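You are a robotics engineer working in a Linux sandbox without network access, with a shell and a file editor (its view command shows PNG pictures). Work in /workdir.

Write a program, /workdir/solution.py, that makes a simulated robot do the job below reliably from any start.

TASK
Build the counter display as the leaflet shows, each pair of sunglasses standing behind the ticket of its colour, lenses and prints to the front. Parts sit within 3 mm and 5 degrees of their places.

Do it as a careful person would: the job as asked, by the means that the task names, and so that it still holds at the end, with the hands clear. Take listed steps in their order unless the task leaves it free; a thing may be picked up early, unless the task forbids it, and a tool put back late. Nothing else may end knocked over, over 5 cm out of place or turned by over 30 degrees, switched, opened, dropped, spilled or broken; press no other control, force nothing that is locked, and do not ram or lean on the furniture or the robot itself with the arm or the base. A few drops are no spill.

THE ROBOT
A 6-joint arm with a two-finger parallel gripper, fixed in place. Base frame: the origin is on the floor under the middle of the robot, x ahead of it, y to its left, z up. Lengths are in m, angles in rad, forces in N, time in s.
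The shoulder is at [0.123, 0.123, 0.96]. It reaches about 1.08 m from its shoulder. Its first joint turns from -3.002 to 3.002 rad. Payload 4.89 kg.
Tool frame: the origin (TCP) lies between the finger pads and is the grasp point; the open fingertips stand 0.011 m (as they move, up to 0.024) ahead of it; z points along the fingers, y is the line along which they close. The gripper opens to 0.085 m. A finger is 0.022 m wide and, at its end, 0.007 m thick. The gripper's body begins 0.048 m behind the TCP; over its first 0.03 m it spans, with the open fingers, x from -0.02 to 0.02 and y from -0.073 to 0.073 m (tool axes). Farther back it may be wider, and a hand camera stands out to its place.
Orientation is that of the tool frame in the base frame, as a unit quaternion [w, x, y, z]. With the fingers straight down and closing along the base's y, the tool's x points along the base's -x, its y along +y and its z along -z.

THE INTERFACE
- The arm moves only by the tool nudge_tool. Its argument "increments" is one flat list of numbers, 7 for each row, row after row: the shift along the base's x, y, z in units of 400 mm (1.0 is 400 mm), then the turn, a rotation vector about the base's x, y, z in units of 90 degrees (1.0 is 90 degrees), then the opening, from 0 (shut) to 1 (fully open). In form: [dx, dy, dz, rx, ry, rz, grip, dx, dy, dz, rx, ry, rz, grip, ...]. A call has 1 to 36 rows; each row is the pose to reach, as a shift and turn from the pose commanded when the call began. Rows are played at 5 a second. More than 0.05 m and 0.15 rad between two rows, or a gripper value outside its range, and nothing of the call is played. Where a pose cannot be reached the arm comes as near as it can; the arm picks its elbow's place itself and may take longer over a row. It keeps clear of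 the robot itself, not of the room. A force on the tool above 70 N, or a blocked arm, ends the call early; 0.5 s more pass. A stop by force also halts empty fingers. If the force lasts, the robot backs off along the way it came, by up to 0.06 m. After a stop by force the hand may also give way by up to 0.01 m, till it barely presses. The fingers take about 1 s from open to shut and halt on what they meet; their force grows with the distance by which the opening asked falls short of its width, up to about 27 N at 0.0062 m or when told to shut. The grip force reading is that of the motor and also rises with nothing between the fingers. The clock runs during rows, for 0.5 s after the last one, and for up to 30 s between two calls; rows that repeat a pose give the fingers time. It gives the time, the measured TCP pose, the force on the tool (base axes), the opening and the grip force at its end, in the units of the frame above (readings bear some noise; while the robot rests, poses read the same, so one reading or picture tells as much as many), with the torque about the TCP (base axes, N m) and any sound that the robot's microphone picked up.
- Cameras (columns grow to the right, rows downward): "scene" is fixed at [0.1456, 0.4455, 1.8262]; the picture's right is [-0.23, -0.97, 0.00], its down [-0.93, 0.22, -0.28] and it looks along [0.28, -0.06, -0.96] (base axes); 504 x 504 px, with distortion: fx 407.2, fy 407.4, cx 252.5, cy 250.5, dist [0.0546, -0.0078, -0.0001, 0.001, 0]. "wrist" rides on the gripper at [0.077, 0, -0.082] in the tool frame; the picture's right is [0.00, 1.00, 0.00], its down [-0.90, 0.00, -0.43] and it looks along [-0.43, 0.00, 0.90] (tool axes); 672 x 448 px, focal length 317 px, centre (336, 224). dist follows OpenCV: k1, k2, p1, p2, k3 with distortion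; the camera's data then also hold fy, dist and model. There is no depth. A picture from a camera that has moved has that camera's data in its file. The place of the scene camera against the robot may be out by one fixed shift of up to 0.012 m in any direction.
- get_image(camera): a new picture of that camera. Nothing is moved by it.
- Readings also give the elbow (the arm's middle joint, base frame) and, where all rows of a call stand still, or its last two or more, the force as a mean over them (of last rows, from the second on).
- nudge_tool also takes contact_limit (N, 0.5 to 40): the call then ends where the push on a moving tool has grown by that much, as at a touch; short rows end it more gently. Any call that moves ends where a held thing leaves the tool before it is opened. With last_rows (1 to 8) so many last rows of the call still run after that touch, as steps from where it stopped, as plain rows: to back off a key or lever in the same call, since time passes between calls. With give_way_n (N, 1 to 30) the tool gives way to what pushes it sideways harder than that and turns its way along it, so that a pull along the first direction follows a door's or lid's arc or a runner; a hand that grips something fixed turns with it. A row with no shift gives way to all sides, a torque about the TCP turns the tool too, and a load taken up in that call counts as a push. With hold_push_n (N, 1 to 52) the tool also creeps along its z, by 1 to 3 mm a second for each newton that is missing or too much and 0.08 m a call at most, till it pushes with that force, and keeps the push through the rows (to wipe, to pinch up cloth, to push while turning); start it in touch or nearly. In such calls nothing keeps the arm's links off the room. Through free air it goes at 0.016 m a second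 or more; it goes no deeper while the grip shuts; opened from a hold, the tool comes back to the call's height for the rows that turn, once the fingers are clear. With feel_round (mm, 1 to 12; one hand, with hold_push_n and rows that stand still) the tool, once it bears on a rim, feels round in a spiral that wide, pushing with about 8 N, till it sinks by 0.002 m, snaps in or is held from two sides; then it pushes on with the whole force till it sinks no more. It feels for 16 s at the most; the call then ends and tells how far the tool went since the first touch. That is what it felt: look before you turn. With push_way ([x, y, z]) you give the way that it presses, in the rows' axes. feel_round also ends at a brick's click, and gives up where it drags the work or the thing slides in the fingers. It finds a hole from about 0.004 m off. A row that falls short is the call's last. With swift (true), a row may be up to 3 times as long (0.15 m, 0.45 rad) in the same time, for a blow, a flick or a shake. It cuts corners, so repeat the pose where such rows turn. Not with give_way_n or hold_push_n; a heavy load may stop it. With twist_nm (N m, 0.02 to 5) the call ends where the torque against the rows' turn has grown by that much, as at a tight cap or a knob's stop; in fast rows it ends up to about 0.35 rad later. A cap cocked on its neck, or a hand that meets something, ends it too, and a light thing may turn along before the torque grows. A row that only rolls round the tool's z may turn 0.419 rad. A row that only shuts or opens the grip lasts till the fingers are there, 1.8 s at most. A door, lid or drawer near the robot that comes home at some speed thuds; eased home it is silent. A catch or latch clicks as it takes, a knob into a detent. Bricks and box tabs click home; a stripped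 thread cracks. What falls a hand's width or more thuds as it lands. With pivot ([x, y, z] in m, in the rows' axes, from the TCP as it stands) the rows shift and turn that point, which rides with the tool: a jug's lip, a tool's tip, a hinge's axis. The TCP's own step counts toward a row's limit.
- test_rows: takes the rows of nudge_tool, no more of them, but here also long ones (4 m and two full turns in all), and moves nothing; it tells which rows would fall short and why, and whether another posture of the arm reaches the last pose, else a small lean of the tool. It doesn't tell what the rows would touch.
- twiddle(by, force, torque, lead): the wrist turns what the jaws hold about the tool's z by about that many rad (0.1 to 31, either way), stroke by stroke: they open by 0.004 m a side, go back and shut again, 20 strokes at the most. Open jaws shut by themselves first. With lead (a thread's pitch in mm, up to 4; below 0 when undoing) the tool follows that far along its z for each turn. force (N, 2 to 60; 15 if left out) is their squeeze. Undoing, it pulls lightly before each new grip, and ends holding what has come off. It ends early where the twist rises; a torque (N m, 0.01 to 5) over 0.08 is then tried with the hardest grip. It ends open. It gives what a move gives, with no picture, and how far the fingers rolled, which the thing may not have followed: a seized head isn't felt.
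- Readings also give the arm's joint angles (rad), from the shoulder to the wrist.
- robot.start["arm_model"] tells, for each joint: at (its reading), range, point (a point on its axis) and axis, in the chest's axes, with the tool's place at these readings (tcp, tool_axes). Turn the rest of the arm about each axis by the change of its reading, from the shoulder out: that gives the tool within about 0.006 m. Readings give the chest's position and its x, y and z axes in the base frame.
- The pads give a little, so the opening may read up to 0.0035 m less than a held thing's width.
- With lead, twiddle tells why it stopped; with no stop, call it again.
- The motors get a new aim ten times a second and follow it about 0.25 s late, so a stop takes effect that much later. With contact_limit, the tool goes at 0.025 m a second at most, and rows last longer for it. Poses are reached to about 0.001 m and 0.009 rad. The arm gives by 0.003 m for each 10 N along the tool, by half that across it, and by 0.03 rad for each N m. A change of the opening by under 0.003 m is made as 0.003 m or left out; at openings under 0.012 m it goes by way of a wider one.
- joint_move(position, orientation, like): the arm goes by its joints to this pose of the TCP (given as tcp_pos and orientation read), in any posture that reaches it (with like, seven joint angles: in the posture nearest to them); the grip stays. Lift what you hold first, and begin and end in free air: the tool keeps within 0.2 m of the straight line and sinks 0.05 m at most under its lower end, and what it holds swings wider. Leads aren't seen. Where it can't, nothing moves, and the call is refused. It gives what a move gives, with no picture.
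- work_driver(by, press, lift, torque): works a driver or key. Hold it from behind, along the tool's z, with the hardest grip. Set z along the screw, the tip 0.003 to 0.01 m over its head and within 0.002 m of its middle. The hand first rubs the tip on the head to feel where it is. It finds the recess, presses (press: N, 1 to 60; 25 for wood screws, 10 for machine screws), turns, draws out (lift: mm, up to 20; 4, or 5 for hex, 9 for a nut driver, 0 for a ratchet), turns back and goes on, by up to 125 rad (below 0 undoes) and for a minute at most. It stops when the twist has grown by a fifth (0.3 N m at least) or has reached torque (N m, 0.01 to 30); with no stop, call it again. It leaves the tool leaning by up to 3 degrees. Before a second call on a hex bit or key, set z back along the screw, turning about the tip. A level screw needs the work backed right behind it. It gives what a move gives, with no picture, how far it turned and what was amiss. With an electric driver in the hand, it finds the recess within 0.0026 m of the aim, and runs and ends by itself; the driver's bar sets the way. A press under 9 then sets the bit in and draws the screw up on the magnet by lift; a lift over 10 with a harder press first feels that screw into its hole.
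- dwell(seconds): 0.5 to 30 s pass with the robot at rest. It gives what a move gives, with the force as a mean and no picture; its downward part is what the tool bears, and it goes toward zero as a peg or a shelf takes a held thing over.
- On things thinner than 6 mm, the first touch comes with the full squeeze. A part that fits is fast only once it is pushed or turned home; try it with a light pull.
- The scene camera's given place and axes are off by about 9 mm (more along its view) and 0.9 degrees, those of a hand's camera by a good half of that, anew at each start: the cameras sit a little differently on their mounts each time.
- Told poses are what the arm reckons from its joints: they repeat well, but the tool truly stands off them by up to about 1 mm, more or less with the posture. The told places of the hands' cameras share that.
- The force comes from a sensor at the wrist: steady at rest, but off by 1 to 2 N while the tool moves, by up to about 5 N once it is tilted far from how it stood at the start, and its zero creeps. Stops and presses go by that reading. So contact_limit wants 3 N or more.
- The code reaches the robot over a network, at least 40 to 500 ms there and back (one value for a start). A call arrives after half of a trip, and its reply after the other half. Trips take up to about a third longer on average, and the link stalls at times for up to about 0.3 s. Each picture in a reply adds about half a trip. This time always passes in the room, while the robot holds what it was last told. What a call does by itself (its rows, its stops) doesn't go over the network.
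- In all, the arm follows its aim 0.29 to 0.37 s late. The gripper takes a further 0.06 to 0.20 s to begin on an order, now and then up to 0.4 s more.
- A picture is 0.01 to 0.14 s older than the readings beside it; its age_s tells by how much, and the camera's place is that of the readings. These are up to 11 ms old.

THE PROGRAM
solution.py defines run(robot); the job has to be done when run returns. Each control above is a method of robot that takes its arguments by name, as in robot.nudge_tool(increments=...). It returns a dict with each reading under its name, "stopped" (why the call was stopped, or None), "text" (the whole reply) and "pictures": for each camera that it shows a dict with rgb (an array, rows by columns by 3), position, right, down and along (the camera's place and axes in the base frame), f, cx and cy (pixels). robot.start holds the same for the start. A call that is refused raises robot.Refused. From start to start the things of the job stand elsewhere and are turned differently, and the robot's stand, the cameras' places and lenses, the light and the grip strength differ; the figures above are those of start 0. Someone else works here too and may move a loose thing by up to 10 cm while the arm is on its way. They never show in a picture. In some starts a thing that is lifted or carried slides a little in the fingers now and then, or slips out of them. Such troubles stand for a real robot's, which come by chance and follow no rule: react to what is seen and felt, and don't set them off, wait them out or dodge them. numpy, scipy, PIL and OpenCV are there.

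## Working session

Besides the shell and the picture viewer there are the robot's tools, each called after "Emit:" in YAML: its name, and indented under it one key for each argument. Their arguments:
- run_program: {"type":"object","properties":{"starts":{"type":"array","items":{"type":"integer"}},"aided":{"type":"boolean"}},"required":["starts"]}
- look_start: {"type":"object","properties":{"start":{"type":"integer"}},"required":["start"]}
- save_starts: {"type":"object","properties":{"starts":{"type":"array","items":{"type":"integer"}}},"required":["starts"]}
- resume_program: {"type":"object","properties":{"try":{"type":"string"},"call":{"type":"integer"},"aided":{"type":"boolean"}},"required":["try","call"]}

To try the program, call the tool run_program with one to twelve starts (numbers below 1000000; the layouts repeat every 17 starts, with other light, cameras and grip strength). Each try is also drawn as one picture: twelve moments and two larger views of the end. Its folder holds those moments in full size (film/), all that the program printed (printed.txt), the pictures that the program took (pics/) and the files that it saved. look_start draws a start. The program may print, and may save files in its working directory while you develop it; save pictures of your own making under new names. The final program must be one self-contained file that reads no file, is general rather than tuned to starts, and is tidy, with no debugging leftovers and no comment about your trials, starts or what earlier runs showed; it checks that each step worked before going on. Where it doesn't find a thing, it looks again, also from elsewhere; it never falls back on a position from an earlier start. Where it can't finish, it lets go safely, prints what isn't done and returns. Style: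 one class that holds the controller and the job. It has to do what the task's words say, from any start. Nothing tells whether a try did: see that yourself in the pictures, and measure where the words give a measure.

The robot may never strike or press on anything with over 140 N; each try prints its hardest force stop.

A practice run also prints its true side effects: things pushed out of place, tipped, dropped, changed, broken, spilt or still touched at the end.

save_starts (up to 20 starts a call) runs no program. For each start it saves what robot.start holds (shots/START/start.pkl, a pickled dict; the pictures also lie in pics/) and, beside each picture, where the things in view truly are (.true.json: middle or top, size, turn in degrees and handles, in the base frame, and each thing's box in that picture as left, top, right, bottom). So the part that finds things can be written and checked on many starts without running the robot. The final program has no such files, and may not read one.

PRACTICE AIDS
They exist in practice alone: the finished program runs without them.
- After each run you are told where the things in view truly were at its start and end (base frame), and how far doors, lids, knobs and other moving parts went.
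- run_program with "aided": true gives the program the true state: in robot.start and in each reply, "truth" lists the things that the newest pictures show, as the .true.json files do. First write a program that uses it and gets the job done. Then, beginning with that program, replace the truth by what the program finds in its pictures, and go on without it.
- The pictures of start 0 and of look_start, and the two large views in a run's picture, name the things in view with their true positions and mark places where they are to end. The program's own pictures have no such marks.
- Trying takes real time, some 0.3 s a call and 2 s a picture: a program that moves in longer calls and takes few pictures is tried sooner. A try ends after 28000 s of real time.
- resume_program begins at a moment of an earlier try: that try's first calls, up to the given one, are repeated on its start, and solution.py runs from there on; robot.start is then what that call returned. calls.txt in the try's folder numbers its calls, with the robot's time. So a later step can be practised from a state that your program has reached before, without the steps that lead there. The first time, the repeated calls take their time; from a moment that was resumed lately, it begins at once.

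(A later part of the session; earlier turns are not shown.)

View /workdir/runs/048_start109/film.png

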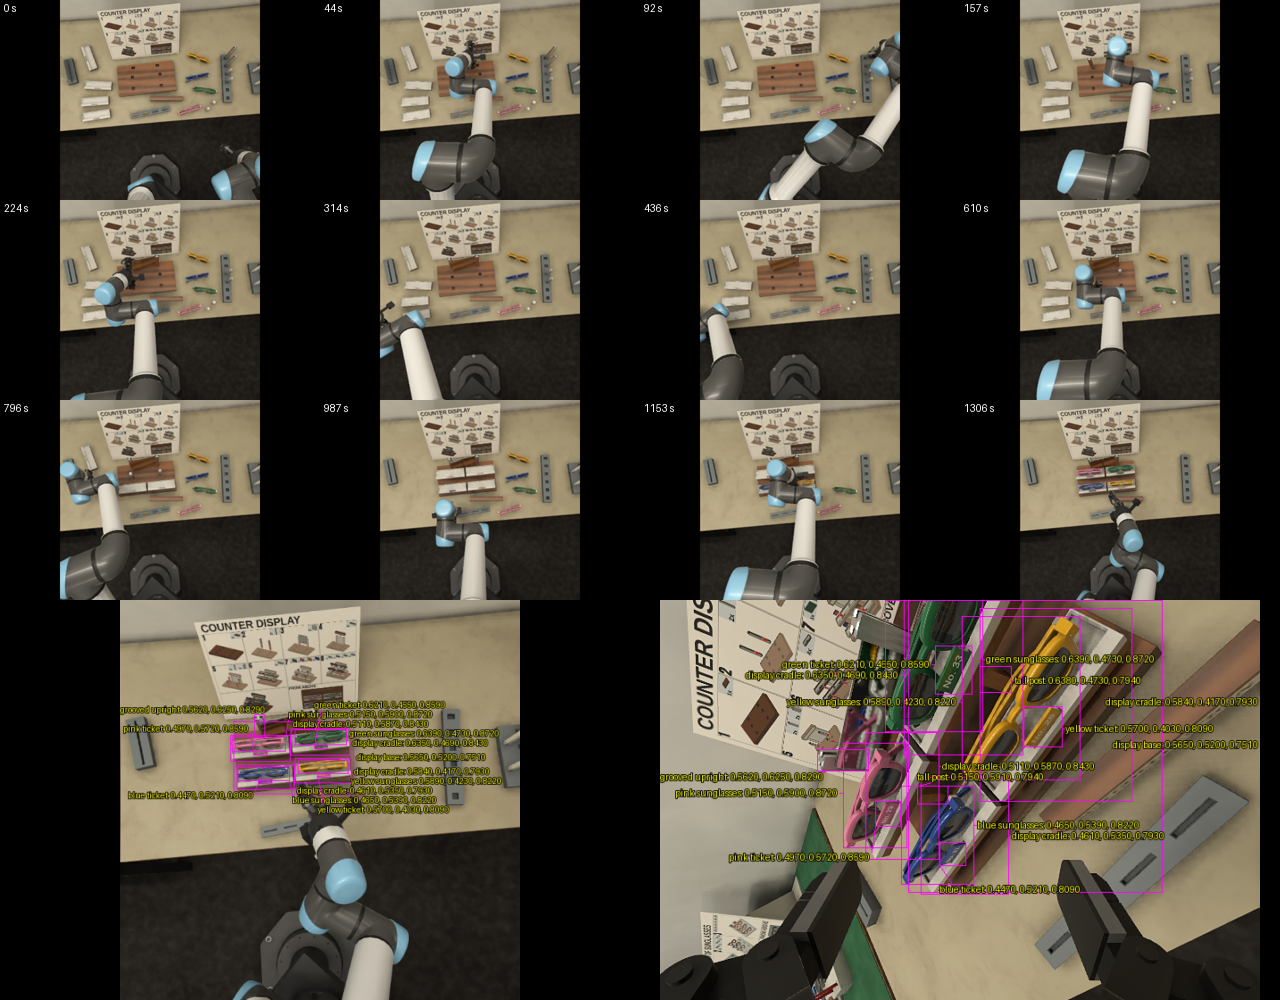

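```bash
cd /workdir; cat runs/048_start109/printed.txt; ls runs/048_start109 runs/048_start109/film; ls runs/048_start109/pics | wc -l; head -5 runs/048_start109/calls.txt; sed -n 1100,1500p solution.py
```

```text
Not done: step 3, header: it was not reached.
runs/048_start109:
calls.txt
film
film.png
pics
printed.txt
solution.py

runs/048_start109/film:
00_0s.png
01_44s.png
02_92s.png
03_157s.png
04_224s.png
05_314s.png
06_436s.png
07_610s.png
08_796s.png
09_987s.png
10_1153s.png
11_1306s.png
472
1 1.4 s nudge_tool
2 6.5 s nudge_tool
3 6.6 s get_image
4 10.6 s nudge_tool
5 10.7 s get_image
        found = seen.good > 0.6
        self.bench = Record(T=top, low=low, high=high, edge=seen.T if found else guess @ pose(y=70))
        beside = np.array([block(400, 800, 0, 220, high[0] + 290), block(400, 800, 0, 120, low[0] - 320)])
        self.fixtures = [solids(seen.T if found else guess @ pose(y=-100), EDGE.boxes), solids(top, beside), solids(sheet, LEAFLET)]

    def list_seats(self, colours):
        """The seats in the leaflet's order.

        Each tells its step, its part, the seats beneath it, its pose on the base, how deep the part goes in,
        and how far in front of it the hand stops to see it.
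        """
        def seat(step, form, on, at, depth, aside, colour=None):
            self.seats.append(Record(step=step, form=form, on=on, at=at, depth=depth, aside=aside, colour=colour,
                                     part=None, tries=0, trouble="it was not reached"))
            return self.seats[-1]

        uprights = [seat(1, UPRIGHT, [], pose(x, 74, 6), 16, 0) for x in (-75, 75)]
        mirror = seat(2, MIRROR, uprights, pose(0, 74, 22), 150, 22)
        seat(3, HEADER, uprights + [mirror], pose(0, 74, 162), 10, 45)
        posts = {(x, y): seat(4, form, [], pose(x, y, 6), 16, 0)
                 for form, y in ((TALL_POST, 16), (SHORT_POST, -56)) for x in (-85, 85)}
        cradles = {spot: seat(5 + (spot[1] > 0), CRADLE, [posts[spot]],
                              posts[spot].at @ pose(0, -6, posts[spot].form.boxes[0, 1, 2]), 10, 55) for spot in colours}
        for spot, cradle in cradles.items():
            seat(7, TICKET, [cradle], cradle.at @ pose(0, -19.5, 15), 7, 22, colours[spot])
        for spot, cradle in cradles.items():
            seat(8, GLASSES, [cradle], cradle.at @ pose(0, 6, 16), 6, 0, colours[spot])

    # ------------------------------------------------------------ keeping track

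    def shift(self, thing, T):
        """Notes a thing's new pose; what stands on it goes along."""
        change = T @ inv(thing.T)
        for other in self.things:
            if other is thing or other.on is thing:
                other.T = change @ other.T

    def on_table(self, T):
        return pose(*T[:2, 3], self.table, yaw_of(T))

    def locate(self, thing, views, sought=True):
        """Finds a thing that stands on the table again, also if it was moved; tells whether it is in sight.

        One that was moved along its length still fits half well at its old place, so the one that is sought has to fit closely.
        Sunglasses that were moved may have toppled, and need a closer look.
        """
        form, others = thing.form, self.around(thing)
        seen = self.refine(form, self.on_table(thing.T), views, thing.colour, others, 4.0)
        there = self.convincing(form, seen)
        if not there or sought and seen.good < 0.72 or apart(seen.T, thing.T) > 10:
            beside = [t for t in others if t.on is not thing]
            for match in self.find(form, views, thing.T, np.add(form.bar[0], (260, 260)), 1, thing.colour, beside):
                if not there or match.good > seen.good + 0.05 and apart(match.T, seen.T) > 4:
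                    self.shift(thing, match.T @ pose(yaw=np.pi * (not form.sided and match.T[:2, 0] @ thing.T[:2, 0] < 0)))
                    thing.astray = form is GLASSES
                    return True
        if there and (sought or apart(seen.T, thing.T) > 4):
            self.shift(thing, seen.T)
        return there

    def sight(self, part):
        """Looks at a part and its neighbours, until the part is found."""
        carrier = part.on or part
        for distance, swing, pitch in ((230, 0, 5), (340, 0, 5), (330, -50, 15), (330, 50, -10)):
            top = apply(part.T, (0, 0, 0.7 * part.form.size[2]))
            view = self.look(top, distance, self.bearing(part.T) + swing * DEG, pitch * DEG)
            found = self.locate(carrier, [view])
            for other in self.things:
                if not (other.on or other.astray or other is carrier) and self.project(view, other.T, other.form.P)[1].mean() > 0.8:
                    self.locate(other, [view], sought=False)
            if found and part.on:
                seen = self.fit_seated(part, [view])
                found = self.convincing(part.form, seen) or part.form is MIRROR
                part.T = seen.T if found else part.T
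            if found:
                return
        part.astray = True
        raise Setback(f"the {part.form.name} was not found")

    def slot_places(self, part, seat, views):
        """Fits of a part in or over its seat and its rack's slot, where they are near."""
        spot, fits = part.T, []
        for on, at, depth in [(self.base, seat.at, seat.depth)] + [part.home] * bool(part.home):
            if np.linalg.norm((on.T @ at - spot)[:2, 3]) < 120:
                if on is self.base:
                    self.fit_base(views)
                else:
                    self.locate(on, views)
                part.T, part.on, part.slot = on.T @ at, on, at
                seated = self.fit_placed(part, views) if on is self.base else self.fit_seated(part, views)
                seated.worth += 0.08
                heights = [] if part.form is MIRROR else range(0, int(depth) + 1, 4)
                loose = [self.fit_free(part, raised(seated.T, height), views) for height in heights]
                fits += [Record(**vars(seen), place=(on, at, depth)) for seen in [seated] + loose]
        part.T, part.on = spot, None
        return fits

    def rests(self, part, T):
        """Whether a part at T would bear on the table or on another thing."""
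        boxes = obstacles([t for t in self.things if t is not part], self.fixtures[1:])
        return extent(part.form, T)[0, 2] < self.table + 4 or gaps(*solids(raised(T, -4), part.form.boxes), *boxes).min() < 0

    def resting_places(self, part, views, expected):
        """Fits of a part where it is expected and where the views hint that it stands, lies or leans."""
        form, others, hints = part.form, [t for t in self.things if t is not part], [expected] * (expected is not None)
        floors = {0} | {2 * round((apply(t.T, t.form.P)[:, 2].max() - self.table) / 2)
                        for t in others if t.form in (BASE, CRADLE, *RACKS) and apart(t.T, part.T) < 400}
        boxes = obstacles([t for t in others if t.form is not GLASSES], self.fixtures[1:])
        smooth = [1 / (1 + np.sqrt(slopes(view, 1.0)[..., ::2].sum(2)) / 0.04) - 1 for view in views]
        for R, height in itertools.product([np.eye(4), *form.falls], floors):
            length, width, top = np.ptp(extent(form, R), axis=0)
            looks = [(smooth, (length - 5, width - 5, 5), top)] * (form.tone != "metal" and not part.colour)
            if part.colour or form.tone:
                toned = [self.tone(view, part.colour or form.tone) for view in views]
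                looks.append((toned, form.bar, form.level) if stands(R) else (toned, (length, width, 10), 0.7 * top))
            for images, bar, level in looks:
                poses = [T @ raised(resting(form, R), height) for T, score in
                         self.bars(Record(bar=bar, level=level + height), views, images, part.T, (440, 440), 12) if score > 0.1]
                poses = [T for T in poses if gaps(*solids(T, form.boxes), *boxes).min() > -10 and self.rests(part, T)]
                hints += poses[:2 if height else 4]
        fits = [self.weigh(part, self.refine(form, T, views, part.colour, others), views) for T in hints]
        fits.sort(key=lambda seen: -seen.worth)
        leaning = [self.fit_free(part, seen.T, views, (3, 2, 1, 1)) for seen in fits[:3] if seen.count]
        for seen in fits:
            seen.worth += 0.05
        return [Record(**vars(seen), place=(None, None, 0)) for seen in fits + leaning
                if gaps(*solids(seen.T, form.boxes), *boxes).min() > -7 and extent(form, seen.T)[0, 2] > self.table - 4
                and self.rests(part, seen.T) and self.shows_its_material(part, seen.T, views)]

    def shows_its_material(self, part, T, views):
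        """Whether a cradle shows white on top unless it is upside down; other parts look alike from all sides."""
        if part.form is not CRADLE or abs(T[2, 2]) < 0.7:
            return True
        face = [(x, y, 11 + 11 * np.sign(T[2, 2])) for x in range(-70, 71, 10) for y in (-10, 0, 10)]
        white = max(sample(self.tone(view, "white"), self.project(view, T, face)[0]).mean() for view in views)
        return (white > 0.3) == stands(T)

    def recover(self, part, seat):
        """Searches for a part that has slipped or sits askew, from where it was last known to be over the whole table.

        A find counts only when views aimed at it bear it out.
        """
        def lead(T, glimpsed=False):
            at, expected = middle(form, T)[:3, 3], T if glimpsed or self.rests(part, T) else None
            if expected is None:
                at[2] = (in_seat[2] if np.linalg.norm((in_seat - at)[:2]) < 120 else self.table) + form.size[2] / 2
            return Record(at=at, expected=expected, glimpsed=glimpsed)

        form, in_seat = part.form, (self.base.T @ seat.at)[:3, 3]
        elsewhere = [self.bench.T @ pose(x, y, 300) for x in (0, -330, 330) for y in (-180, 30)]
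        leads = [lead(T) for T in (part.T, part.origin, *elsewhere)]
        self.move(self.highest(self.tool, 25))
        visited, best = [], None
        while leads and len(visited) < 14 and (best is None or leads[0].glimpsed):
            spot = leads.pop(0)
            if any(np.linalg.norm(spot.at - other.at) < 45 and other.glimpsed >= spot.glimpsed for other in visited):
                continue
            visited.append(spot)
            part.T = pose(*spot.at[:2], self.table, yaw_of(self.bench.T))
            views = [self.look(spot.at, distance, None, pitch * DEG, roll * DEG)
                     for distance, pitch, roll in ((320, 5, 0), (230, 15, 25), (230, 15, -25))]
            fits = self.slot_places(part, seat, views)
            if not any(seen.good > 0.75 and seen.worth > 0.5 for seen in fits):
                fits += self.resting_places(part, views, spot.expected)
            for seen in fits:
                seen.rank = (seen.worth + 0.25 * (seen.good - 0.5)) * seen.count / (seen.count + 60)
                seen.off = middle(form, seen.T)[:3, 3] - spot.at
            fits = sorted((seen for seen in fits if self.convincing(form, seen)), key=lambda seen: -seen.rank)
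            for seen in fits:
                sure = seen.rank > 0.33 and (seen.good + seen.worth > 1 or form is GLASSES)
                if sure and np.linalg.norm(seen.off) < 50 and (best is None or seen.rank > best.rank):
                    best = seen
            leads[:0] = [lead(seen.T, True) for seen in fits[:1] if seen.rank > (best.rank if best else 0.2)]
        if best is None:
            self.things.remove(part)
            raise Setback(f"the {form.name} was not found again")
        part.T, (part.on, part.slot, part.sunk) = best.T, best.place
        part.astray = not part.on and not (best.T[2, 2] > 0.999 and best.T[2, 3] < self.table + 3)

    def read_front(self, part):
        """Turns a part's own frame so that its print is on the front, and the right way up."""
        frame = middle(part.form, part.T)
        heading = yaw_of(frame) + np.sign(frame[:2, 1] @ (frame[:2, 3] - self.arm.root[:2])) * np.pi / 2
        faces = (self.lettered(part, self.look(frame[:3, 3], 190, heading - np.pi / 2, 0.0, roll * DEG)) for roll in (38, -38))
        face = next(faces)
        if face.contrast < 0.03:
            other = next(faces)
            if face.contrast < max(other.contrast * (other.front != face.front), 0.014):
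                face = Record(front=not face.front, height=other.height if other.contrast > 0.014 else part.form.size[2])
        flip = pose(yaw=0 if face.front else np.pi)
        if part.form is TICKET and face.height < 11 and not part.on:
            flip = flip @ pose(z=24) @ turn("y", np.pi)
        part.T = part.T @ flip
        if part.on:
            part.slot = part.slot @ flip

    # ------------------------------------------------------------ handling

    @staticmethod
    def grasps(form):
        """Each way to hold a part: its cost, the tool's pose in the part's frame, and the width between the jaws."""
        found = []
        for yaw, x, y, z, past, cost in form.grips:
            width = form.size[0 if yaw == 90 else 1] - 2 * abs(y)
            for tilt, flip in itertools.product(range(-56, 57, 8), (0, 180)):
                G = (pose(x, y, z, (yaw + flip) * DEG) @ turn("y", tilt * DEG) @ DOWN @ pose(z=past - fingertip(width)))
                if gaps(*solids(G, hand_boxes(width)[6:]), *solids(np.eye(4), form.boxes)).min() > 0.5:
                    found.append((cost + abs(tilt) / 8 + (tilt / 30) ** 2, G, width))
        return sorted(found, key=lambda grasp: grasp[0])

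    @staticmethod
    def slant_grasps(form):
        """The same for a fallen part: across one of its edges; for sunglasses the temples, a lens or its lower rim."""
        if form is GLASSES:
            sides = [(pose(0, 3, 33.5) @ inv(ON_FACE), 6.0, (0, -8, 8), (0, -16, 16)),
                     (pose(0, -10, 23.6) @ ON_FACE, 47.0, (-35, 35), (0, -48, 48, -56, 56)),
                     (pose(0, -10.2, 10) @ turn("x", np.pi), 4.0, (-35, 35), (0, -16, 16))]
            return [(abs(x) / 4 + abs(tilt) / 16, pose(x) @ side @ pose(yaw=flip * DEG) @ turn("y", tilt * DEG) @ DOWN
                     @ pose(z=7 - fingertip(width)), width)
                    for side, width, places, tilts in sides for x, tilt, flip in itertools.product(places, tilts, (0, 180))]
        found, half = [], np.r_[form.size[:2], form.boxes[0, 1, 2]] / 2
        for (i, j, k), si, sj, flip, tilt, deep, short in itertools.product(
                itertools.permutations(range(3)), (1, -1), (1, -1), (1, -1), (0, 34 * DEG, 42 * DEG), (4, 9, 18, 40),
                (0.1, 1.5) if form is TICKET else (1.5, 5)):
            if form.size[k] == 2 * half[k] < 60:
                u, v, y = np.eye(3)[[i, j, k]] * np.c_[[si, sj, flip]]
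                z, G = -u * np.cos(tilt) - v * np.sin(tilt), np.eye(4)
                tip = (half * (0, 0, 1) + u * max(half[i] - deep, short + 11 * np.sin(tilt) - half[i])
                       + v * max(half[j] - deep, short + 11 * np.cos(tilt) - half[j]))
                G[:3] = np.c_[np.cross(y, z), y, z, tip - z * fingertip(2 * half[k])]
                if gaps(*solids(G, hand_boxes(2 * half[k])[6:]), *solids(np.eye(4), form.boxes)).min() > 0.5:
                    found.append((short / 2 + abs(np.log2(deep / 18)), G, 2 * half[k]))
        return found

    def approach_cost(self, T, gap, part, supports, lift, least=1.5):
        """What it costs to come down onto the tool pose T and rise from it; infinite with less than the least room."""
        ends = np.array([T, raised(T, lift)])
        if not self.reaches(ends).all():
            return np.inf
        way = self.within_reach([raised(T, dz) for dz in (0, 8, 20, 35, 50, 70, 90, 120)])
        room = self.clearance(way, gap, [t for t in self.things if t is not part and t not in supports]).min()
        if supports:
            room = min(room, gaps(*solids(T, hand_boxes(gap)), *obstacles(supports)).min() + 4)
        spare = self.posture(ends).spare.min()
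        tips = apply(T, [(x, y, fingertip(gap)) for x in (-11, 11) for y in (-gap / 2, gap / 2)])
        if room < least or tips[:, 2].min() < self.table - 0.5:
            return np.inf
        return 40 / max(room, 1.5) + 3 * max(1.5 - room, 0) + 0.1 * max(25 - spare, 0)

    def plan_grasp(self, part, seat, jaws=None, least=1.5):
        """The best grasp for taking a part from where it is to its seat, or None."""
        best = None
        goals = [self.base.T @ seat.at @ pose(yaw=2 * np.pi * k / part.form.turns) for k in range(part.form.turns)]
        lift = 30 + (part.sunk if part.on else 0)
        for cost, G, width in self.grasps(part.form):
            if best and cost + 1.4 > best.cost:
                break
            if not self.reaches(part.T @ G) or jaws is not None and G[:3, 1] @ jaws < 0.5:
                continue
            cost += 4 * sum(np.allclose(G, other) for other in part.failed)
            supports = [self.base] + [s.part for s in seat.on if s.form is CRADLE and s.part]
            placing, k = min((self.approach_cost(goal @ G, width + 7, part, supports, seat.depth + 8), k)
                             for k, goal in enumerate(goals))
            if best and cost + placing > best.cost or np.isinf(placing):
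                continue
            for slack, toll in ((22, 0), (14, 1), (8, 3)):
                taking = self.approach_cost(part.T @ G, width + slack, part, [part.on] if part.on else [], lift, least)
                total = cost + placing + taking + toll
                if np.isfinite(total) and (best is None or total < best.cost):
                    best = Record(cost=total, G=G, width=width, opening=width + slack, lift=lift,
                                  turn=pose(yaw=2 * np.pi * k / part.form.turns))
        return best

    def fit_close(self, part, views):
        """Corrects a part's pose by a picture from just above it. A ticket is taken as upright in its rack's slot."""
        form, others = part.form, self.around(part)
        if part.on and part.on.form is TICKET_RACK:
            seen = self.fit(TICKET_RACK, self.on_table(part.on.T), views, (1.5, 1.5, 0, 0, 0, 0.01), self.around(part.on))
            self.shift(part.on, seen.T)
            found = self.convincing(TICKET_RACK, seen) and self.fit_seated(part, views).cover > 0.2
            seen.T = seen.T @ part.slot
        else:
            about = middle(form, part.T)
            length = 2 * extent(form, inv(about) @ part.T)[1, 0]
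            step = min(2 / length, 0.1)
            sigma = (1.2, 1.2, 0.3, 0.004, 0.004, 0.02) if part.on else (2, 2, 0.3, 0, 0, 4 / length)
            starts = [part.T]
            if form is not MIRROR:
                spans, steps = (3, 3, 0, 0, 0, 2 * step), (0.6, 0.6, 1, 1, 1, step)
                starts.append(self.search(form, part.T, views, spans, steps, others, about)[0])
            seen = max((self.weigh(part, self.fit(form, T, views, sigma, others, about), views) for T in starts),
                       key=lambda fit: fit.worth)
            found = self.convincing(form, seen) and (seen.good > 0.6 or part.on or not stands(part.T))
        if not found:
            part.astray |= form is GLASSES
            raise Setback(f"the {form.name} is no longer where it was")
        part.T = seen.T

    def close_on(self, part, grasp):
        """Comes down round a part and shuts the fingers on it."""
        form = part.form
        above = self.headroom(part, part.T @ grasp.G, grasp.opening) + 22
        self.travel(retreat(part.T @ grasp.G, above), grasp.opening)
        self.fit_close(part, [self.picture()])
        T = part.T @ grasp.G
        self.move(self.within_reach(retreat(T, above - 14)), 8.0)
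        if self.move(T, 4.0, contact_limit=8) or apart(self.tool, T) < 2:
            self.set_opening(0)
            if max(grasp.width - 5, 0.6 * grasp.width - 1) < self.gap < grasp.width + 3:
                self.take_hold(part, grasp)
                return
            self.set_opening(grasp.opening)
        part.failed.append(grasp.G)
        self.move(self.within_reach(retreat(T, above)), 8.0)
        raise Setback(f"the fingers did not get hold of the {form.name}")

    def take_hold(self, part, grasp):
        """Notes how a part sits in the fingers that have just shut on it; they square it up between them."""
        miss = inv(self.tool) @ part.T @ grasp.G
        self.grip = twist(np.r_[miss[:3, 3], rotvec(miss)] * (1, 0, 1, 0, 1, 0)) @ inv(grasp.G)
        self.held, part.width = part, grasp.width
        view, others = self.picture(), self.around(part)
        if part.form is TICKET:
            part.T = self.search(TICKET, part.T, [view, self.in_colour(view, part.colour)], (2.1, 0.6, 0, 0, 0, 0),
                                 (0.3, 0.3, 1, 1, 1, 1), others, self.pads(), [(2, 0, 0, 0, 0, 0)])[0]
        seen = self.fit(part.form, part.T, [view], (0.6, 0.5, 0.05, 0.003, 0.002, 0.003), others, self.pads())
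        if self.convincing(part.form, seen):
            self.grip = inv(self.tool) @ seen.T
        part.anchor = self.grip

    def pick(self, part, grasp):
        """Takes a part and lifts it clear."""
        self.close_on(part, grasp)
        self.move(shifted(self.tool, (part.T[:3, 2] if part.on else np.eye(3)[2]) * grasp.lift), 6.0)
        slide = self.fit_held(self.picture())
        if slide > 3 and not part.on and self.headroom(part, self.tool, part.width) < 7:
            raise Setback(f"the {part.form.name} has slid to the fingertips")
        if slide > 3 or part.form is MIRROR:
            self.move(self.highest(self.tool, 20), 6.0)

    def pads(self):
        """The frame between the pads that hold a part, with its z plumb down."""
        T = self.tool @ pose(z=fingertip(self.held.width) - 9)
        return T @ turn("y", np.arctan2(-T[2, 0], -T[2, 2]))

    @staticmethod
    def headroom(part, T, opening):
        """How far the tool has to rise from T for its fingertips to pass the part's top."""
        return apply(part.T, part.form.P)[:, 2].max() - apply(T, [(x, 0, fingertip(opening)) for x in (-11, 11)])[:, 2].min()

    def fit_held(self, view, jolted=False):
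        """Measures how the part sits in the fingers; tells how far it has gone.

        By its own weight it can only slide down and swing toward hanging straight; a jolt can move it any way.
        Sunglasses form a wedge between the pads, and slide along their length instead.
        """
        part, form = self.held, self.held.form
        before, anchor, pads = self.tool @ self.grip, self.tool @ part.anchor, self.pads()
        step = 1 / np.linalg.norm(apply(inv(pads) @ anchor, form.P)[:, ::2], axis=1).max()
        weight = apply(inv(pads) @ anchor, form.boxes[0].mean(0))
        hanging = np.clip(-np.arctan2(weight[0], max(weight[2], 8)), -0.7, 0.7)
        jolted = jolted and form is not TICKET
        free = jolted or abs(hanging) > 0.1
        plain = self.in_colour(view, part.colour)
        wedged = form is GLASSES and stands(anchor)
        way, across = (np.eye(6)[0] * np.sign(pads[:3, 0] @ anchor[:3, 0]), np.eye(6)[2]) if wedged else np.eye(6)[[2, 0]]
        swing = np.eye(6)[4]
        probes = [3 * way, 3 * step * swing]

        def settle(T, loose):
            sigma = np.add((0.1, 0.5, 0.1, 0.003, 0.001, 0.003), 0.2 * across)
            if form is not MIRROR:
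                sigma += 0.6 * abs(way) + 0.002 * swing + loose * (0.4 * across + 0.012 * swing)
            seen = self.fit(form, T, [view], sigma, (), pads)
            change = inv(pads) @ seen.T @ inv(anchor) @ pads
            seen.change = np.r_[change[:3, 3], rotvec(change)]
            seen.worth = self.support(form, seen.T, [plain], (), pads, probes) - abs(seen.change) @ (0.02 * across + 0.17 * swing)
            return seen

        seen = settle(anchor, False)
        if jolted:
            shaken = settle(anchor, True)
            if shaken.good > seen.good + 0.03:
                seen, part.anchor = shaken, inv(self.tool) @ shaken.T
        if form is not MIRROR:
            slides = np.arange(3 - 6 * jolted, 4 if wedged else np.clip(self.headroom(part, self.tool, part.width), 4, 24), 6)
            swings = np.copysign(free, hanging) * np.arange(0.06 - 0.3 * jolted, free * abs(hanging) + 0.1 + 0.15 * jolted, 0.15)
            starts = [pads @ twist(slide * way + by * swing) @ inv(pads) @ anchor for slide in slides for by in swings]
            spans, steps = 3 * abs(way) + free * (across + 0.075 * swing), (1, 1, 1, 1, 1.2 * step, 1)
            moved = max((settle(self.search(form, T, [plain], spans, steps, (), pads, probes)[0], free) for T in starts),
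                        key=lambda t: t.worth)
            lead = 0.025 if form is GLASSES or moved.good > seen.good + 0.15 else 0.08
            slid = moved.worth > seen.worth + lead and self.convincing(form, moved)
            if slid:
                seen, part.anchor = moved, inv(self.tool) @ moved.T
        if self.convincing(form, seen):
            self.grip = inv(self.tool) @ seen.T
        part.T = self.tool @ self.grip
        return np.linalg.norm(apply(part.T, form.P) - apply(before, form.P), axis=1).max()

    def fit_placed(self, part, views):
```

```bash
cd /workdir && sed -n 1500,1975p solution.py
```

```text
    def fit_placed(self, part, views):
        """Fits a part that sits on the display, near its known pose."""
        form, others = part.form, self.around(part)
        flat = form in (CRADLE, HEADER, GLASSES)
        sigma = (0.7, 0.7, 0.3, 0.008, 0.002 if flat else 0.008, 0.015)
        probes = [(2, 0, 0, 0, 0, 0), (0, 2, 0, 0, 0, 0)]

        def within(span, step):
            spans, steps = (span, span, 0, 0, 0, 0.03 * flat), (step, step, 1, 1, 1, 0.01)
            T = self.search(form, part.T, views, spans, steps, others, None, probes)[0]
            return self.weigh(part, self.fit(form, T, views, sigma, others), views)

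        near = within(1.5, 0.5)
        far = within(6, 1) if flat else near
        return far if far.worth > near.worth + 0.05 and far.good > near.good else near

    def fit_base(self, views):
        """Corrects the base's pose by what the views show of it and of the parts on it; tells whether it is there."""
        def support(fit):
            return sum(self.support(t.form, fit.T @ inv(self.base.T) @ t.T, views, self.around(t))
                       for t in self.things if self.base in (t, t.on))

        T, others, sigma = self.on_table(self.base.T), self.around(self.base), (1.5, 1.5, 0.5, 0, 0, 0.004)
        seen = self.fit(BASE, T, views, sigma, others)
        if seen.good < 0.65 and seen.count >= 150:
            T = self.search(BASE, T, views, (6, 6, 0, 0, 0, 0.02), (1.5, 1.5, 1, 1, 1, 0.01), others)[0]
            far = self.fit(BASE, T, views, sigma, others)
            seen = far if far.good > seen.good + 0.1 and support(far) > support(seen) else seen
        if seen.good > 0.55 and seen.count >= 80:
            self.shift(self.base, seen.T)
        return self.convincing(BASE, seen)

    def measure_seat(self, seat, view):
        """The pose that a part takes in its seat, from what the picture shows of the base and of the parts beneath."""
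        found = self.fit_base([view])
        goal = self.base.T @ seat.at
        offsets = []
        for below in (s for s in seat.on if s.form is not MIRROR):
            part = below.part
            seen = self.fit_placed(part, [view])
            if self.convincing(part.form, seen):
                part.T, found = seen.T, True
            elif found and seen.count > 150 and seen.good < 0.2:
                part.astray, below.part, below.trouble = True, None, f"the {part.form.name} is not in its seat"
                raise Setback(below.trouble)
            if part.form is CRADLE:
                share = 1 if seat.form is TICKET else 0.5
                measured = inv(goal) @ part.T @ inv(below.at) @ seat.at
                goal = goal @ pose(*share * measured[:3, 3], share * yaw_of(measured))
            else:
                top = (0, 0, part.form.size[2])
                offsets.append(apply(part.T, top) - apply(self.base.T @ below.at, top))
        if offsets:
            goal = shifted(goal, np.mean(offsets, axis=0) * (1, 1, 0))
        return goal if found else None

    def insert(self, seat, goal, offsets):
        """Lowers the held part into its seat, trying beside the aim where it lands on the rim; tells whether it went in.

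        A push would tip a cradle: sunglasses are only set down, and a ticket is left at its slot's mouth to sink in.
        The mirror shows little of where it is along its width, so it is tried farther to the sides.
        """
        form, depth, home = seat.form, seat.depth, goal @ inv(self.grip)
        floor, limit, done = {GLASSES: (2, 3, 3.3), MIRROR: (-6, 3, 30)}.get(form, (-6, 8, 0.35 * depth + 0.5))
        for offset in [(0, 0)] if form is GLASSES else np.multiply(offsets, (1.5 if form is MIRROR else 1, 1)):
            aim = shifted(home, goal[:3, :2] @ offset)
            if not self.align(raised(aim, depth + 3), contact_limit=4):
                return False
            if form is TICKET:
                self.play([raised(aim, depth - 0.7)] * 3, contact_limit=3)
                return True
            heights = np.r_[np.arange(depth + 2, max(depth - 12, 8), -1.0), np.arange(depth - 12, 8, -4),
                            np.arange(floor, min(8, depth + 2), 1.0)[::-1], floor]
            self.play([raised(aim, h) for h in heights], contact_limit=limit)
            for _ in range(2):
                left = self.tool[2, 3] - home[2, 3]
                if form is GLASSES or not 2 < left < depth - 1:
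                    break
                self.move(raised(self.tool, floor - left), 3.0 if form is MIRROR else 1.0, contact_limit=limit + 3)
            if self.tool[2, 3] - home[2, 3] < done:
                return True
            self.move(raised(self.tool, max(depth + 4 - self.tool[2, 3] + home[2, 3], 3)), 4.0)
            if self.fit_held(self.picture(), True) > 1.5:
                break
        return False

    def hover(self, goal, height, extra=0.0):
        """The tool's pose that holds the part so high over a goal, and up to so much higher as the arm reaches."""
        return self.within_reach(self.highest(raised(goal @ inv(self.grip), height), extra))

    def lower_onto(self, goal, depth=0.0):
        """Carries the held part over a resting pose and lowers it until it touches."""
        self.travel(self.hover(goal, depth + 8, 25))
        self.fit_held(self.picture())
        self.move(raised(goal @ inv(self.grip), -6), 2.0, contact_limit=4)

    def let_go(self, part, T):
        """Opens the fingers round a part that rests at T, and lifts them clear."""
        part.T, self.held = T, None
        if part.form is TICKET:
            self.set_opening(part.width + 3.5)
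        self.set_opening(max(part.width + 7, 13))
        if abs(self.tool[2, 1]) > 0.3:
            self.move(retreat(self.tool, 45), 4.0)
        self.move(self.within_reach(raised(self.tool, self.headroom(part, self.tool, self.opening) + 18)), 8.0)

    def regrip(self, grasp):
        """Stands the held plate on the base, and takes a new hold on it with the fingers loosely round it."""
        part, rest = self.held, self.base.T @ REST @ grasp.rest
        self.lower_onto(rest)
        self.held = None
        self.set_opening(part.width + 7)
        self.move(rest @ grasp.G, 4.0, contact_limit=8)
        self.set_opening(0)
        part.T = rest
        self.take_hold(part, grasp)
        self.move(raised(self.tool, 25), 6.0)
        self.fit_held(self.picture())

    def place(self, seat, grasp):
        """Carries the held part to its seat, puts it in and lets go."""
        part = self.held
        for offsets in AIMS:
            beside = self.base.T @ pose(0, -seat.aside) @ seat.at @ grasp.turn
            self.travel(self.hover(beside, seat.depth + 8, 20))
            self.fit_held(self.picture())
            jolted = not self.move(self.hover(beside, seat.depth + 8), 5.0, contact_limit=4)
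            view = self.picture()
            if self.fit_held(view, jolted) > 3 or jolted:
                self.move(self.hover(beside, seat.depth + 8), 5.0, contact_limit=4)
                view = self.picture()
            goal = self.measure_seat(seat, view)
            if goal is None:
                self.sight(self.base)
                continue
            goal = goal @ grasp.turn
            if self.move(self.hover(goal, seat.depth + 8), 5.0, contact_limit=4) and self.insert(seat, goal, offsets):
                break
            self.move(self.within_reach(raised(self.tool, 12)), 4.0)
            self.fit_held(self.picture(), True)
        else:
            part.failed.append(grasp.G)
            raise Setback(f"the {seat.form.name} did not go into its seat")
        part.on, part.slot, part.sunk, part.astray = self.base, seat.at, seat.depth, False
        self.let_go(part, goal @ inv(grasp.turn))

    def proper(self, seat):
        """The pose that a seat has on its cradle, or else on the base."""
        for below in seat.on:
            if below.form is CRADLE and below.part:
                return below.part.T @ inv(below.at) @ seat.at
        return self.base.T @ seat.at

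    def in_place(self, seat, part):
        """Whether a part lies within the tolerance of its seat; sunglasses, which have play, are first held to a closer one."""
        ideal = self.proper(seat)
        miss = middle(seat.form, part.T)[:3, 3] - middle(seat.form, ideal)[:3, 3]
        limit = 2.4 if seat.form is GLASSES and len(part.failed) < 2 else 3.2
        return np.linalg.norm(miss[:2]) < limit and abs(miss[2]) < 3 and angle(ideal, part.T) < 5 * DEG

    def sits_right(self, seat, part, views):
        """Measures a part in its seat; tells whether it is in place, or at least not seen to be out of it."""
        seen = free = self.fit_placed(part, views)
        if seen.count < (200 if part.form is MIRROR else 100):
            return True
        if part.colour or seen.good < 0.55 and part.form is not MIRROR:
            free = max((self.fit_free(part, raised(seen.T, h), views) for h in (0, min(seat.depth, 10) / 2)),
                       key=lambda fit: fit.worth)
        if free.worth + 0.25 * free.good > seen.worth + 0.25 * seen.good + 0.06:
            seen = free
        part.astray = not self.convincing(part.form, seen)
        if not part.astray:
            part.T = seen.T
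        return not part.astray and self.in_place(seat, part)

    def check(self, seat, part):
        """Looks at a part in its seat from two sides, and marks the seat as filled if it is in place."""
        views = [self.picture(), self.look(middle(part.form, part.T)[:3, 3], 170 + part.form.size[2] / 2, self.heading, 38 * DEG)]
        self.fit_base(views)
        for below in seat.on:
            if below.form is CRADLE:
                self.sits_right(below, below.part, views)
        if self.sits_right(seat, part, views):
            seat.part, part.astray = part, False
        return seat.part is part

    def put_away(self):
        """Sets the held part down where it came from, or failing that right below."""
        part = self.held
        goal = part.on.T @ part.slot if part.on else part.origin
        try:
            self.lower_onto(goal, part.sunk if part.on else 0)
            self.let_go(part, goal)
        except Setback:
            if self.held:
                self.set_down_here()

    def set_down_here(self):
        """Lowers the held part, well inside the table's edge, until it touches something, and lets go."""
        part, edge = self.held, self.bench.edge
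        with contextlib.suppress(Setback):
            inside = (inv(edge) @ middle(part.form, self.tool @ self.grip))[1, 3]
            if inside < 70:
                self.move(shifted(self.tool, edge[:3, 1] * (70 - inside)), 8.0, contact_limit=8)
            self.move(raised(self.tool, self.table - 5 - extent(part.form, self.tool @ self.grip)[0, 2]), 4.0, contact_limit=4)
            self.let_go(part, self.tool @ self.grip)
        self.held, part.astray = None, True

    def plan_turn(self, part, R, holds, spots, steepest):
        """The best hold and goal for turning a part to the attitude R and setting it down at one of the spots, or None.

        Where the hand would have to lean more than one of the steepest angles, the part is left to tip the rest of the way.
        """
        form, others, plans = part.form, obstacles([t for t in self.things if t is not part], self.fixtures[1:]), []
        options = [(hold, np.arccos(np.clip(-(R @ hold.G)[2, 2], -1, 1)), limit * DEG) for hold in holds for limit in steepest]
        options = [(hold.cost + 10 * max(lean - limit, 0), hold, max(lean - limit, 0)) for hold, lean, limit in options
                   if lean - limit < (65 * DEG if form is GLASSES else 0)]
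        for cost, hold, short in sorted(options, key=lambda option: option[0])[:12]:
            axis = np.cross((R @ hold.G)[:3, 2], (0, 0, -1))
            U = twist(np.r_[0, 0, 0, axis * short / max(np.linalg.norm(axis), 1e-9)]) @ R
            foot = form.P[np.argmin(form.P @ U[2, :3])]
            rest = resting(form, R)
            leaning = pose(*(apply(rest, foot) - apply(U, foot))[:2], -extent(form, U)[0, 2]) @ U
            usable = spots[self.reaches(spots @ leaning @ hold.G, 20)]
            goals = usable @ leaning
            room = np.minimum(*(gaps(*solids(usable @ T, form.boxes), *others).min(-1) for T in (leaning, rest))) - 20 * short
            tolls = (apart(goals, part.T) / 100 + angle(goals, part.T) + np.maximum(self.radius(goals) - 720, 0) / 30
                     + np.maximum(60 - room, 0) / 10)
            plans += [(cost + tolls[i] + self.approach_cost(goals[i] @ hold.G, hold.width + 7, part, [], 30), hold, goals[i])
                      for i in np.argsort(tolls)[:40] if room[i] > 10]
        return min((plan for plan in plans if np.isfinite(plan[0])), key=lambda plan: plan[0], default=None)

    def stand_up(self, part):
        """Sets a fallen part down upright, or else so that the next turn can do that, or else where there is more room.

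        Sunglasses can be stood up only when they lie on their lenses.
        """
        holds = [Record(G=G, width=width, opening=width + slack, lift=30,
                        cost=cost + toll + 4 * sum(np.allclose(G, other) for other in part.failed)
                        + self.approach_cost(part.T @ G, width + slack, part, [], 30, -6))
                 for cost, G, width in self.slant_grasps(part.form) if (part.T @ G)[2, 2] < -0.5 and abs((part.T @ G)[2, 1]) < 0.6
                 for slack, toll in ((18, 0), (9, 2))]
        grid = itertools.product(*(np.arange(a + 40, b, 40) for a, b in zip(self.bench.low, self.bench.high)))
        spots = np.array([self.bench.T @ pose(x, y, 0, k * np.pi / 4) for x, y in grid for k in range(8)])
        spots = spots[(inv(self.bench.edge) @ spots)[:, 1, 3] > 40 + part.form.size.max() * 0.7]
        if part.form is not GLASSES:
            aims = [(R, spots, (60,)) for R in (np.eye(4), ON_SIDE, inv(ON_SIDE))
                    if R[2, 2] > 0.5 or R[2, :3] @ part.T[2, :3] < 0.7]
        elif part.T[2, 1] > 0.7:
            aims = [(np.eye(4), np.array([self.bench.edge @ pose(x, 24, 0, np.pi) for x in range(-550, 551, 25)]), (91,))]
        else:
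            aims = [(ON_FACE, spots, (35, 62))]
        usable = [hold for hold in holds if np.isfinite(hold.cost)]
        plan = next(filter(None, (self.plan_turn(part, R, usable, *where) for R, *where in aims)), None)
        if usable and not plan:
            wanted = min(holds, key=lambda hold: (aims[0][0] @ hold.G)[2, 2])
            hands = spots @ raised(resting(part.form, part.T), 10) @ wanted.G
            room = self.clearance(hands, wanted.opening, [t for t in self.things if t is not part])
            roomy = self.reaches(hands, 40) & (room > 12) & (apart(spots, part.T) > 50)
            plan = self.plan_turn(part, part.T, usable, spots[roomy], (60,))
        if plan is None:
            return self.rake(part)
        cost, hold, goal = plan
        part.origin, part.on = part.T, None
        self.pick(part, hold)
        self.lower_onto(goal)
        self.let_go(part, goal)
        part.astray, part.sunk = True, 0

    def plan_draw(self, thing, wall, depth, opening, distance):
        """The tool's poses that hook the fingertips so deep behind a wall's top edge and draw it along its y, or None."""
        for tilt, flip in itertools.product((10, 20, 30, 40, 50, -5, -20), (1, -1)):
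            hook = pose(0, -depth * max(np.tan(tilt * DEG), 0) - 4, -depth, flip * 90 * DEG)
            T = wall @ hook @ turn("y", flip * tilt * DEG) @ DOWN @ pose(11 * flip, 0, -fingertip(opening))
            way = np.array([raised(T, 35), raised(T, 15)] + [shifted(T, wall[:3, 1] * d) for d in np.linspace(0, distance + 4, 8)])
            others = [t for t in self.things if t is not thing]
            if self.reaches(way, 3).all() and self.clearance(way, opening, others).min() > 3:
                return Record(way=way, opening=opening, shift=wall[:3, 1] * distance)
        return None

    def draw(self, thing, plan, pace=4.0, force=25):
        """Draws a thing along with the fingertips."""
        self.travel(plan.way[0], plan.opening)
        seen = self.fit(thing.form, thing.T, [self.picture()], (2, 2, 0.3, 0, 0, 0.02), self.around(thing),
                        middle(thing.form, thing.T))
        if not self.convincing(thing.form, seen):
            raise Setback(f"the {thing.form.name} is no longer where it was")
        way = seen.T @ inv(thing.T) @ plan.way
        self.move(way[2], 3.0, contact_limit=5)
        self.move(way[-1], pace, contact_limit=force)
        self.move(shifted(self.tool, -4 * plan.shift / np.linalg.norm(plan.shift)), pace)
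        self.move(self.within_reach(raised(self.tool, 45)), 8.0)
        self.shift(thing, shifted(seen.T, plan.shift))

    def set_upright(self, seat):
        """Pushes a cradle that has tipped forward back by its front, with a finger on each side of its ticket."""
        cradle = seat.part
        plan = self.plan_draw(cradle, pose(*apply(cradle.T, (0, -25.5, 22)), yaw_of(self.base.T)), 6, 60.0, 3.5)
        if plan:
            self.draw(cradle, plan, 1.0, 3)
            for other in self.seats:
                if other.part and seat in (other, *other.on):
                    other.part.T = self.base.T @ other.at

    def room_after(self, part, way):
        """The room that a part has once it is drawn that far over the table; none where it cannot get there."""
        swept = np.array([shifted(part.T, s * way) for s in np.linspace(0, 1, 20)])
        others = obstacles([t for t in self.things if t is not part], self.fixtures[2:])
        room = gaps(*solids(swept, part.form.boxes), *others).min(-1)
        end = (inv(self.bench.T) @ middle(part.form, swept[-1]))[:2, 3]
        free = room.min() > min(room[0] - 1, 5) and (end > self.bench.low + 25).all() and (end < self.bench.high).all()
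        return room[-1] if free else -np.inf

    def rake(self, part):
        """Draws a fallen part to where it lies nearer and has more room."""
        def trouble(way):
            return (max(self.radius(shifted(frame, way)) - 820, 0) / 10 + max(50 - self.room_after(part, way), 0) / 5
                    + np.linalg.norm(way) / 100)

        frame = middle(part.form, part.T)
        sides = [frame @ pose(yaw=k * np.pi / 2) for k in range(4)]
        for side, distance in sorted(itertools.product(sides, range(30, 151, 20)), key=lambda o: trouble(o[0][:3, 1] * o[1]))[:8]:
            low, high = extent(part.form, inv(side) @ part.T)
            plan = self.plan_draw(part, side @ pose(0, low[1], high[2]), min(high[2] - low[2] - 0.5, 0.75 * (high[2] - low[2]) + 1),
                                  np.clip(0.5 * (high[0] - low[0]) - 8, 2, 70), distance)
            if plan and np.isfinite(trouble(plan.shift)):
                part.astray = True
                return self.draw(part, plan)
        raise Setback(f"no way was found to stand the {part.form.name} up")

    def bring_base_within_reach(self):
        """Draws the base nearer, by less than 5 cm, where the arm cannot lift a part over its seat."""
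        origin = self.base.T
        for _ in range(3):
            spare = min(self.posture(np.array([raised(self.base.T @ seat.at @ G, seat.depth + 8) for cost, G, _ in
                                               self.grasps(seat.form) if cost < 4])).spare.max() for seat in self.seats[:4])
            distance = min(14 - 1.1 * spare, 46 - apart(origin, self.base.T))
            if spare > 8 or distance < 3:
                return
            facing = self.base.T[:2, 1] @ (self.arm.root[:2] - self.base.T[:2, 3]) > 0
            plan = self.plan_draw(self.base, self.base.T @ pose(yaw=0 if facing else np.pi) @ pose(0, -95, 22), 12, 60.0, distance)
            if plan:
                self.draw(self.base, plan)
                self.sight(self.base)

    def free_cradle(self, part, seat):
        """Draws a cradle by its recess to where it can be grasped."""
        start = part.T
        for distance, side in itertools.product(range(20, 201, 20), range(4)):
            wall = start @ pose(0, 6, 22, side * 90 * DEG) @ pose(0, 78 if side % 2 else 16.5)
            if np.isinf(self.room_after(part, wall[:3, 1] * (distance + 10))):
                continue
            plan = self.plan_draw(part, wall, 4.5, 6.0 if side % 2 else 60.0, distance + 8)
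            part.T = shifted(start, wall[:3, 1] * distance)
            grasp = plan and self.plan_grasp(part, seat)
            part.T = start
            if grasp:
                self.draw(part, plan)
                return self.sight(part)
        raise Setback("the cradle cannot be drawn to where it can be grasped")

    def choose_part(self, seat):
        """The part for a seat, such that the parts left over suit the seats left over."""
        seated = [s.part for s in self.seats]
        parts = [t for t in self.things if t.form is seat.form and t.colour == seat.colour and t not in seated]
        seats = [seat] + [s for s in self.seats if s.form is seat.form and s.colour == seat.colour and not s.part and s is not seat]
        if not parts:
            raise Setback(f"the {seat.form.name} is lost")
        if len(parts) == 1 or seat.form is not CRADLE or any(t.astray or t.on for t in parts):
            return min(parts, key=lambda t: (not t.astray and t.on is not self.base, self.radius(t.T)))
        costs = [[getattr(self.plan_grasp(part, s), "cost", 100 + 50 * (s is seat)) for part in parts] for s in seats]
        return parts[linear_sum_assignment(costs)[1][0]]

    def fill(self, seat):
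        """Brings a part of the right kind to a seat."""
        part = self.choose_part(seat)
        if not part.astray and part.on is not self.base:
            self.sight(part)
        if part.astray:
            self.recover(part, seat)
        if part.on is self.base:
            if self.in_place(seat, part) and self.check(seat, part):
                return
            if part.astray:
                raise Setback(f"the {part.form.name} was not made out in its seat")
        if part.form.lettering and part.on is not self.base:
            self.read_front(part)
        if not stands(part.T):
            return self.stand_up(part)
        if part.on and part.on.form is TICKET_RACK:
            part.T = part.on.T @ part.slot
        grasp = self.plan_grasp(part, seat)
        if grasp is None and part.form is CRADLE:
            self.free_cradle(part, seat)
            grasp = self.plan_grasp(part, seat)
        if grasp is None and part.form is not MIRROR:
            grasp = self.plan_grasp(part, seat, least=-5)
        part.origin = part.T
        if grasp is None and part.form is MIRROR:
            first = self.plan_grasp(part, Record(at=REST, on=[], depth=0))
            if first:
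                self.pick(part, first)
                part.T = self.base.T @ REST @ first.turn
                grasp = self.plan_grasp(part, seat, first.G[:3, 1])
                grasp.rest = first.turn
                self.regrip(grasp)
        elif grasp:
            self.pick(part, grasp)
        if grasp is None:
            raise Setback(f"no grasp was found for the {part.form.name}")
        self.place(seat, grasp)
        if not self.check(seat, part):
            part.failed.append(grasp.G)
            raise Setback(f"the {part.form.name} does not sit right")

    def inspect(self):
        """Looks the display over from three sides; tells whether it was in order.

        It empties the seats whose parts are out of place and carry nothing, and sets tipped cradles upright.
        """
        views = [self.look(apply(self.base.T, (0, -35, 80)), 300, self.heading + swing * DEG, pitch * DEG)
                 for swing, pitch in ((-40, 45), (0, 5), (40, 45))]
        self.fit_base(views)
        filled = [seat for seat in self.seats if seat.part]
        for seat in filled:
            seat.trouble = None if self.sits_right(seat, seat.part, views) else f"the {seat.form.name} does not sit right"
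        wrong = [seat for seat in filled if seat.trouble and not any(seat in other.on for other in filled)]
        tipped = [seat for seat in filled if seat.form is CRADLE and rotvec(inv(self.base.T) @ seat.part.T)[0] > 1.8 * DEG]
        for seat in tipped:
            with contextlib.suppress(Setback):
                self.set_upright(seat)
        for seat in wrong:
            seat.part = None
        return not wrong and not tipped

    def fill_seats(self, last_step):
        """Fills the empty seats up to that step in their order, each once its carriers are in place; tries anew after a setback."""
        while True:
            waiting = [seat for seat in self.seats if seat.step <= last_step and not seat.part and seat.tries < 8
                       and all(below.part for below in seat.on)]
            if not waiting:
                return
            seat = waiting[0]
            seat.tries += 1
            try:
                self.fill(seat)
                seat.trouble = None
            except Setback as setback:
                seat.trouble = str(setback)
                if self.held:
                    self.put_away()

    def build(self):
        """Does the job, and prints what is left undone."""
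        try:
            self.take_stock()
            self.bring_base_within_reach()
            for last_step in (7, 8):
                for _ in range(3):
                    self.fill_seats(last_step)
                    if self.inspect():
                        break
                self.fill_seats(last_step)
        except Setback as setback:
            print(f"Stopped: {setback}.")
            if self.held:
                self.set_down_here()
        for seat in self.seats:
            if seat.trouble:
                print(f"Not done: step {seat.step}, {seat.colour + ' ' if seat.colour else ''}{seat.form.name}: {seat.trouble}.")


def run(robot):
    DisplayBuilder(robot).build()
```

```bash
cd /workdir && sed -n 75,240p runs/048_start109/calls.txt | awk '{printf "%s:%s:%s ", $1,$2,substr($4,1,1)}'; ls runs/048_start109/pics | sed -n 60,200p | grep png | tr '\n' ' '
```

```text
75:151.3:n 76:153.3:n 77:155.1:n 78:156.8:n 79:162.1:n 80:163.6:n 81:166.0:n 82:166.1:g 83:169.7:n 84:169.8:g 85:173.5:n 86:173.6:g 87:177.0:n 88:177.3:g 89:179.0:n 90:182.3:n 91:184.3:n 92:184.3:g 93:187.4:n 94:187.4:g 95:189.5:n 96:195.7:n 97:195.8:g 98:197.8:n 99:197.9:g 100:200.2:n 101:202.0:n 102:203.7:n 103:211.5:n 104:215.3:n 105:216.6:n 106:218.1:n 107:220.1:n 108:220.2:g 109:222.4:n 110:222.5:g 111:224.2:n 112:226.4:n 113:226.5:g 114:228.5:n 115:228.6:g 116:231.2:n 117:231.3:g 118:236.1:n 119:236.2:g 120:238.2:n 121:238.4:g 122:241.0:n 123:241.1:g 124:247.0:n 125:247.1:g 126:249.1:n 127:249.2:g 128:251.8:n 129:251.9:g 130:256.4:n 131:256.4:g 132:258.5:n 133:258.6:g 134:261.2:n 135:261.3:g 136:265.8:n 137:265.8:g 138:267.9:n 139:267.9:g 140:270.6:n 141:270.7:g 142:276.0:n 143:276.1:g 144:279.7:n 145:281.3:n 146:282.9:n 147:285.3:n 148:286.8:n 149:290.2:n 150:292.0:n 151:292.1:g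 152:294.1:n 153:294.2:g 154:297.6:n 155:297.7:g 156:302.8:n 157:302.9:g 158:305.0:n 159:305.0:g 160:308.2:n 161:308.3:g 162:312.2:n 163:312.3:g 164:314.4:n 165:314.4:g 166:317.1:n 167:317.1:g 168:322.4:n 169:322.5:g 170:326.1:n 171:327.8:n 172:329.3:n 173:331.7:n 174:333.3:n 175:336.6:n 176:338.4:n 177:338.5:g 178:340.5:n 179:340.6:g 180:344.0:n 181:344.1:g 182:349.4:n 183:349.4:g 184:353.1:n 185:354.7:n 186:356.3:n 187:358.6:n 188:360.2:n 189:363.6:n 190:365.4:n 191:365.4:g 192:367.5:n 193:367.6:g 194:371.0:n 195:371.1:g 196:376.5:n 197:376.6:g 198:380.2:n 199:381.9:n 200:383.4:n 201:385.8:n 202:387.4:n 203:390.8:n 204:392.5:n 205:392.6:g 206:394.6:n 207:394.7:g 208:398.2:n 209:398.2:g 210:403.5:n 211:403.6:g 212:407.2:n 213:408.8:n 214:410.4:n 215:412.8:n 216:414.3:n 217:417.7:n 218:419.5:n 219:419.6:g 220:421.6:n 221:421.7:g 222:425.1:n 223:425.2:g 224:430.6:n 225:430.8:g 226:434.4:n 227:436.0:n 228:437.6:n 229:439.9:n 230:441.5:n 231:444.9:n 232:447.1:n 233:447.2:g 234:449.2:n 235:449.2:g 236:452.7:n 237:452.8:g 238:457.1:n 239:457.2:g 240:459.2:n 087_wrist.png 091_wrist.png 093_wrist.png 103_wrist.png 105_wrist.png 107_wrist.png 110_wrist.png 114_wrist.png 117_wrist.png 120_wrist.png 123_wrist.png 133_wrist.png 135_wrist.png 139_wrist.png 141_wrist.png 143_wrist.png 146_wrist.png 148_wrist.png 150_wrist.png 152_wrist.png 155_wrist.png 157_wrist.png 159_wrist.png 161_wrist.png 163_wrist.png 166_wrist.png 168_wrist.png 170_wrist.png 172_wrist.png 181_wrist.png 183_wrist.png 186_wrist.png 188_wrist.png 190_wrist.png 192_wrist.png 194_wrist.png 197_wrist.png 199_wrist.png 201_wrist.png 210_wrist.png 212_wrist.png 214_wrist.png 217_wrist.png 225_wrist.png 227_wrist.png 230_wrist.png 232_wrist.png 241_wrist.png 243_wrist.png 245_wrist.png 247_wrist.png 256_wrist.png 258_wrist.png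 260_wrist.png 262_wrist.png 271_wrist.png 273_wrist.png 275_wrist.png 277_wrist.png 280_wrist.png 282_wrist.png 284_wrist.png 290_wrist.png 293_wrist.png 297_wrist.png 299_wrist.png 301_wrist.png 303_wrist.png 312_wrist.png 314_wrist.png 316_wrist.png 
```

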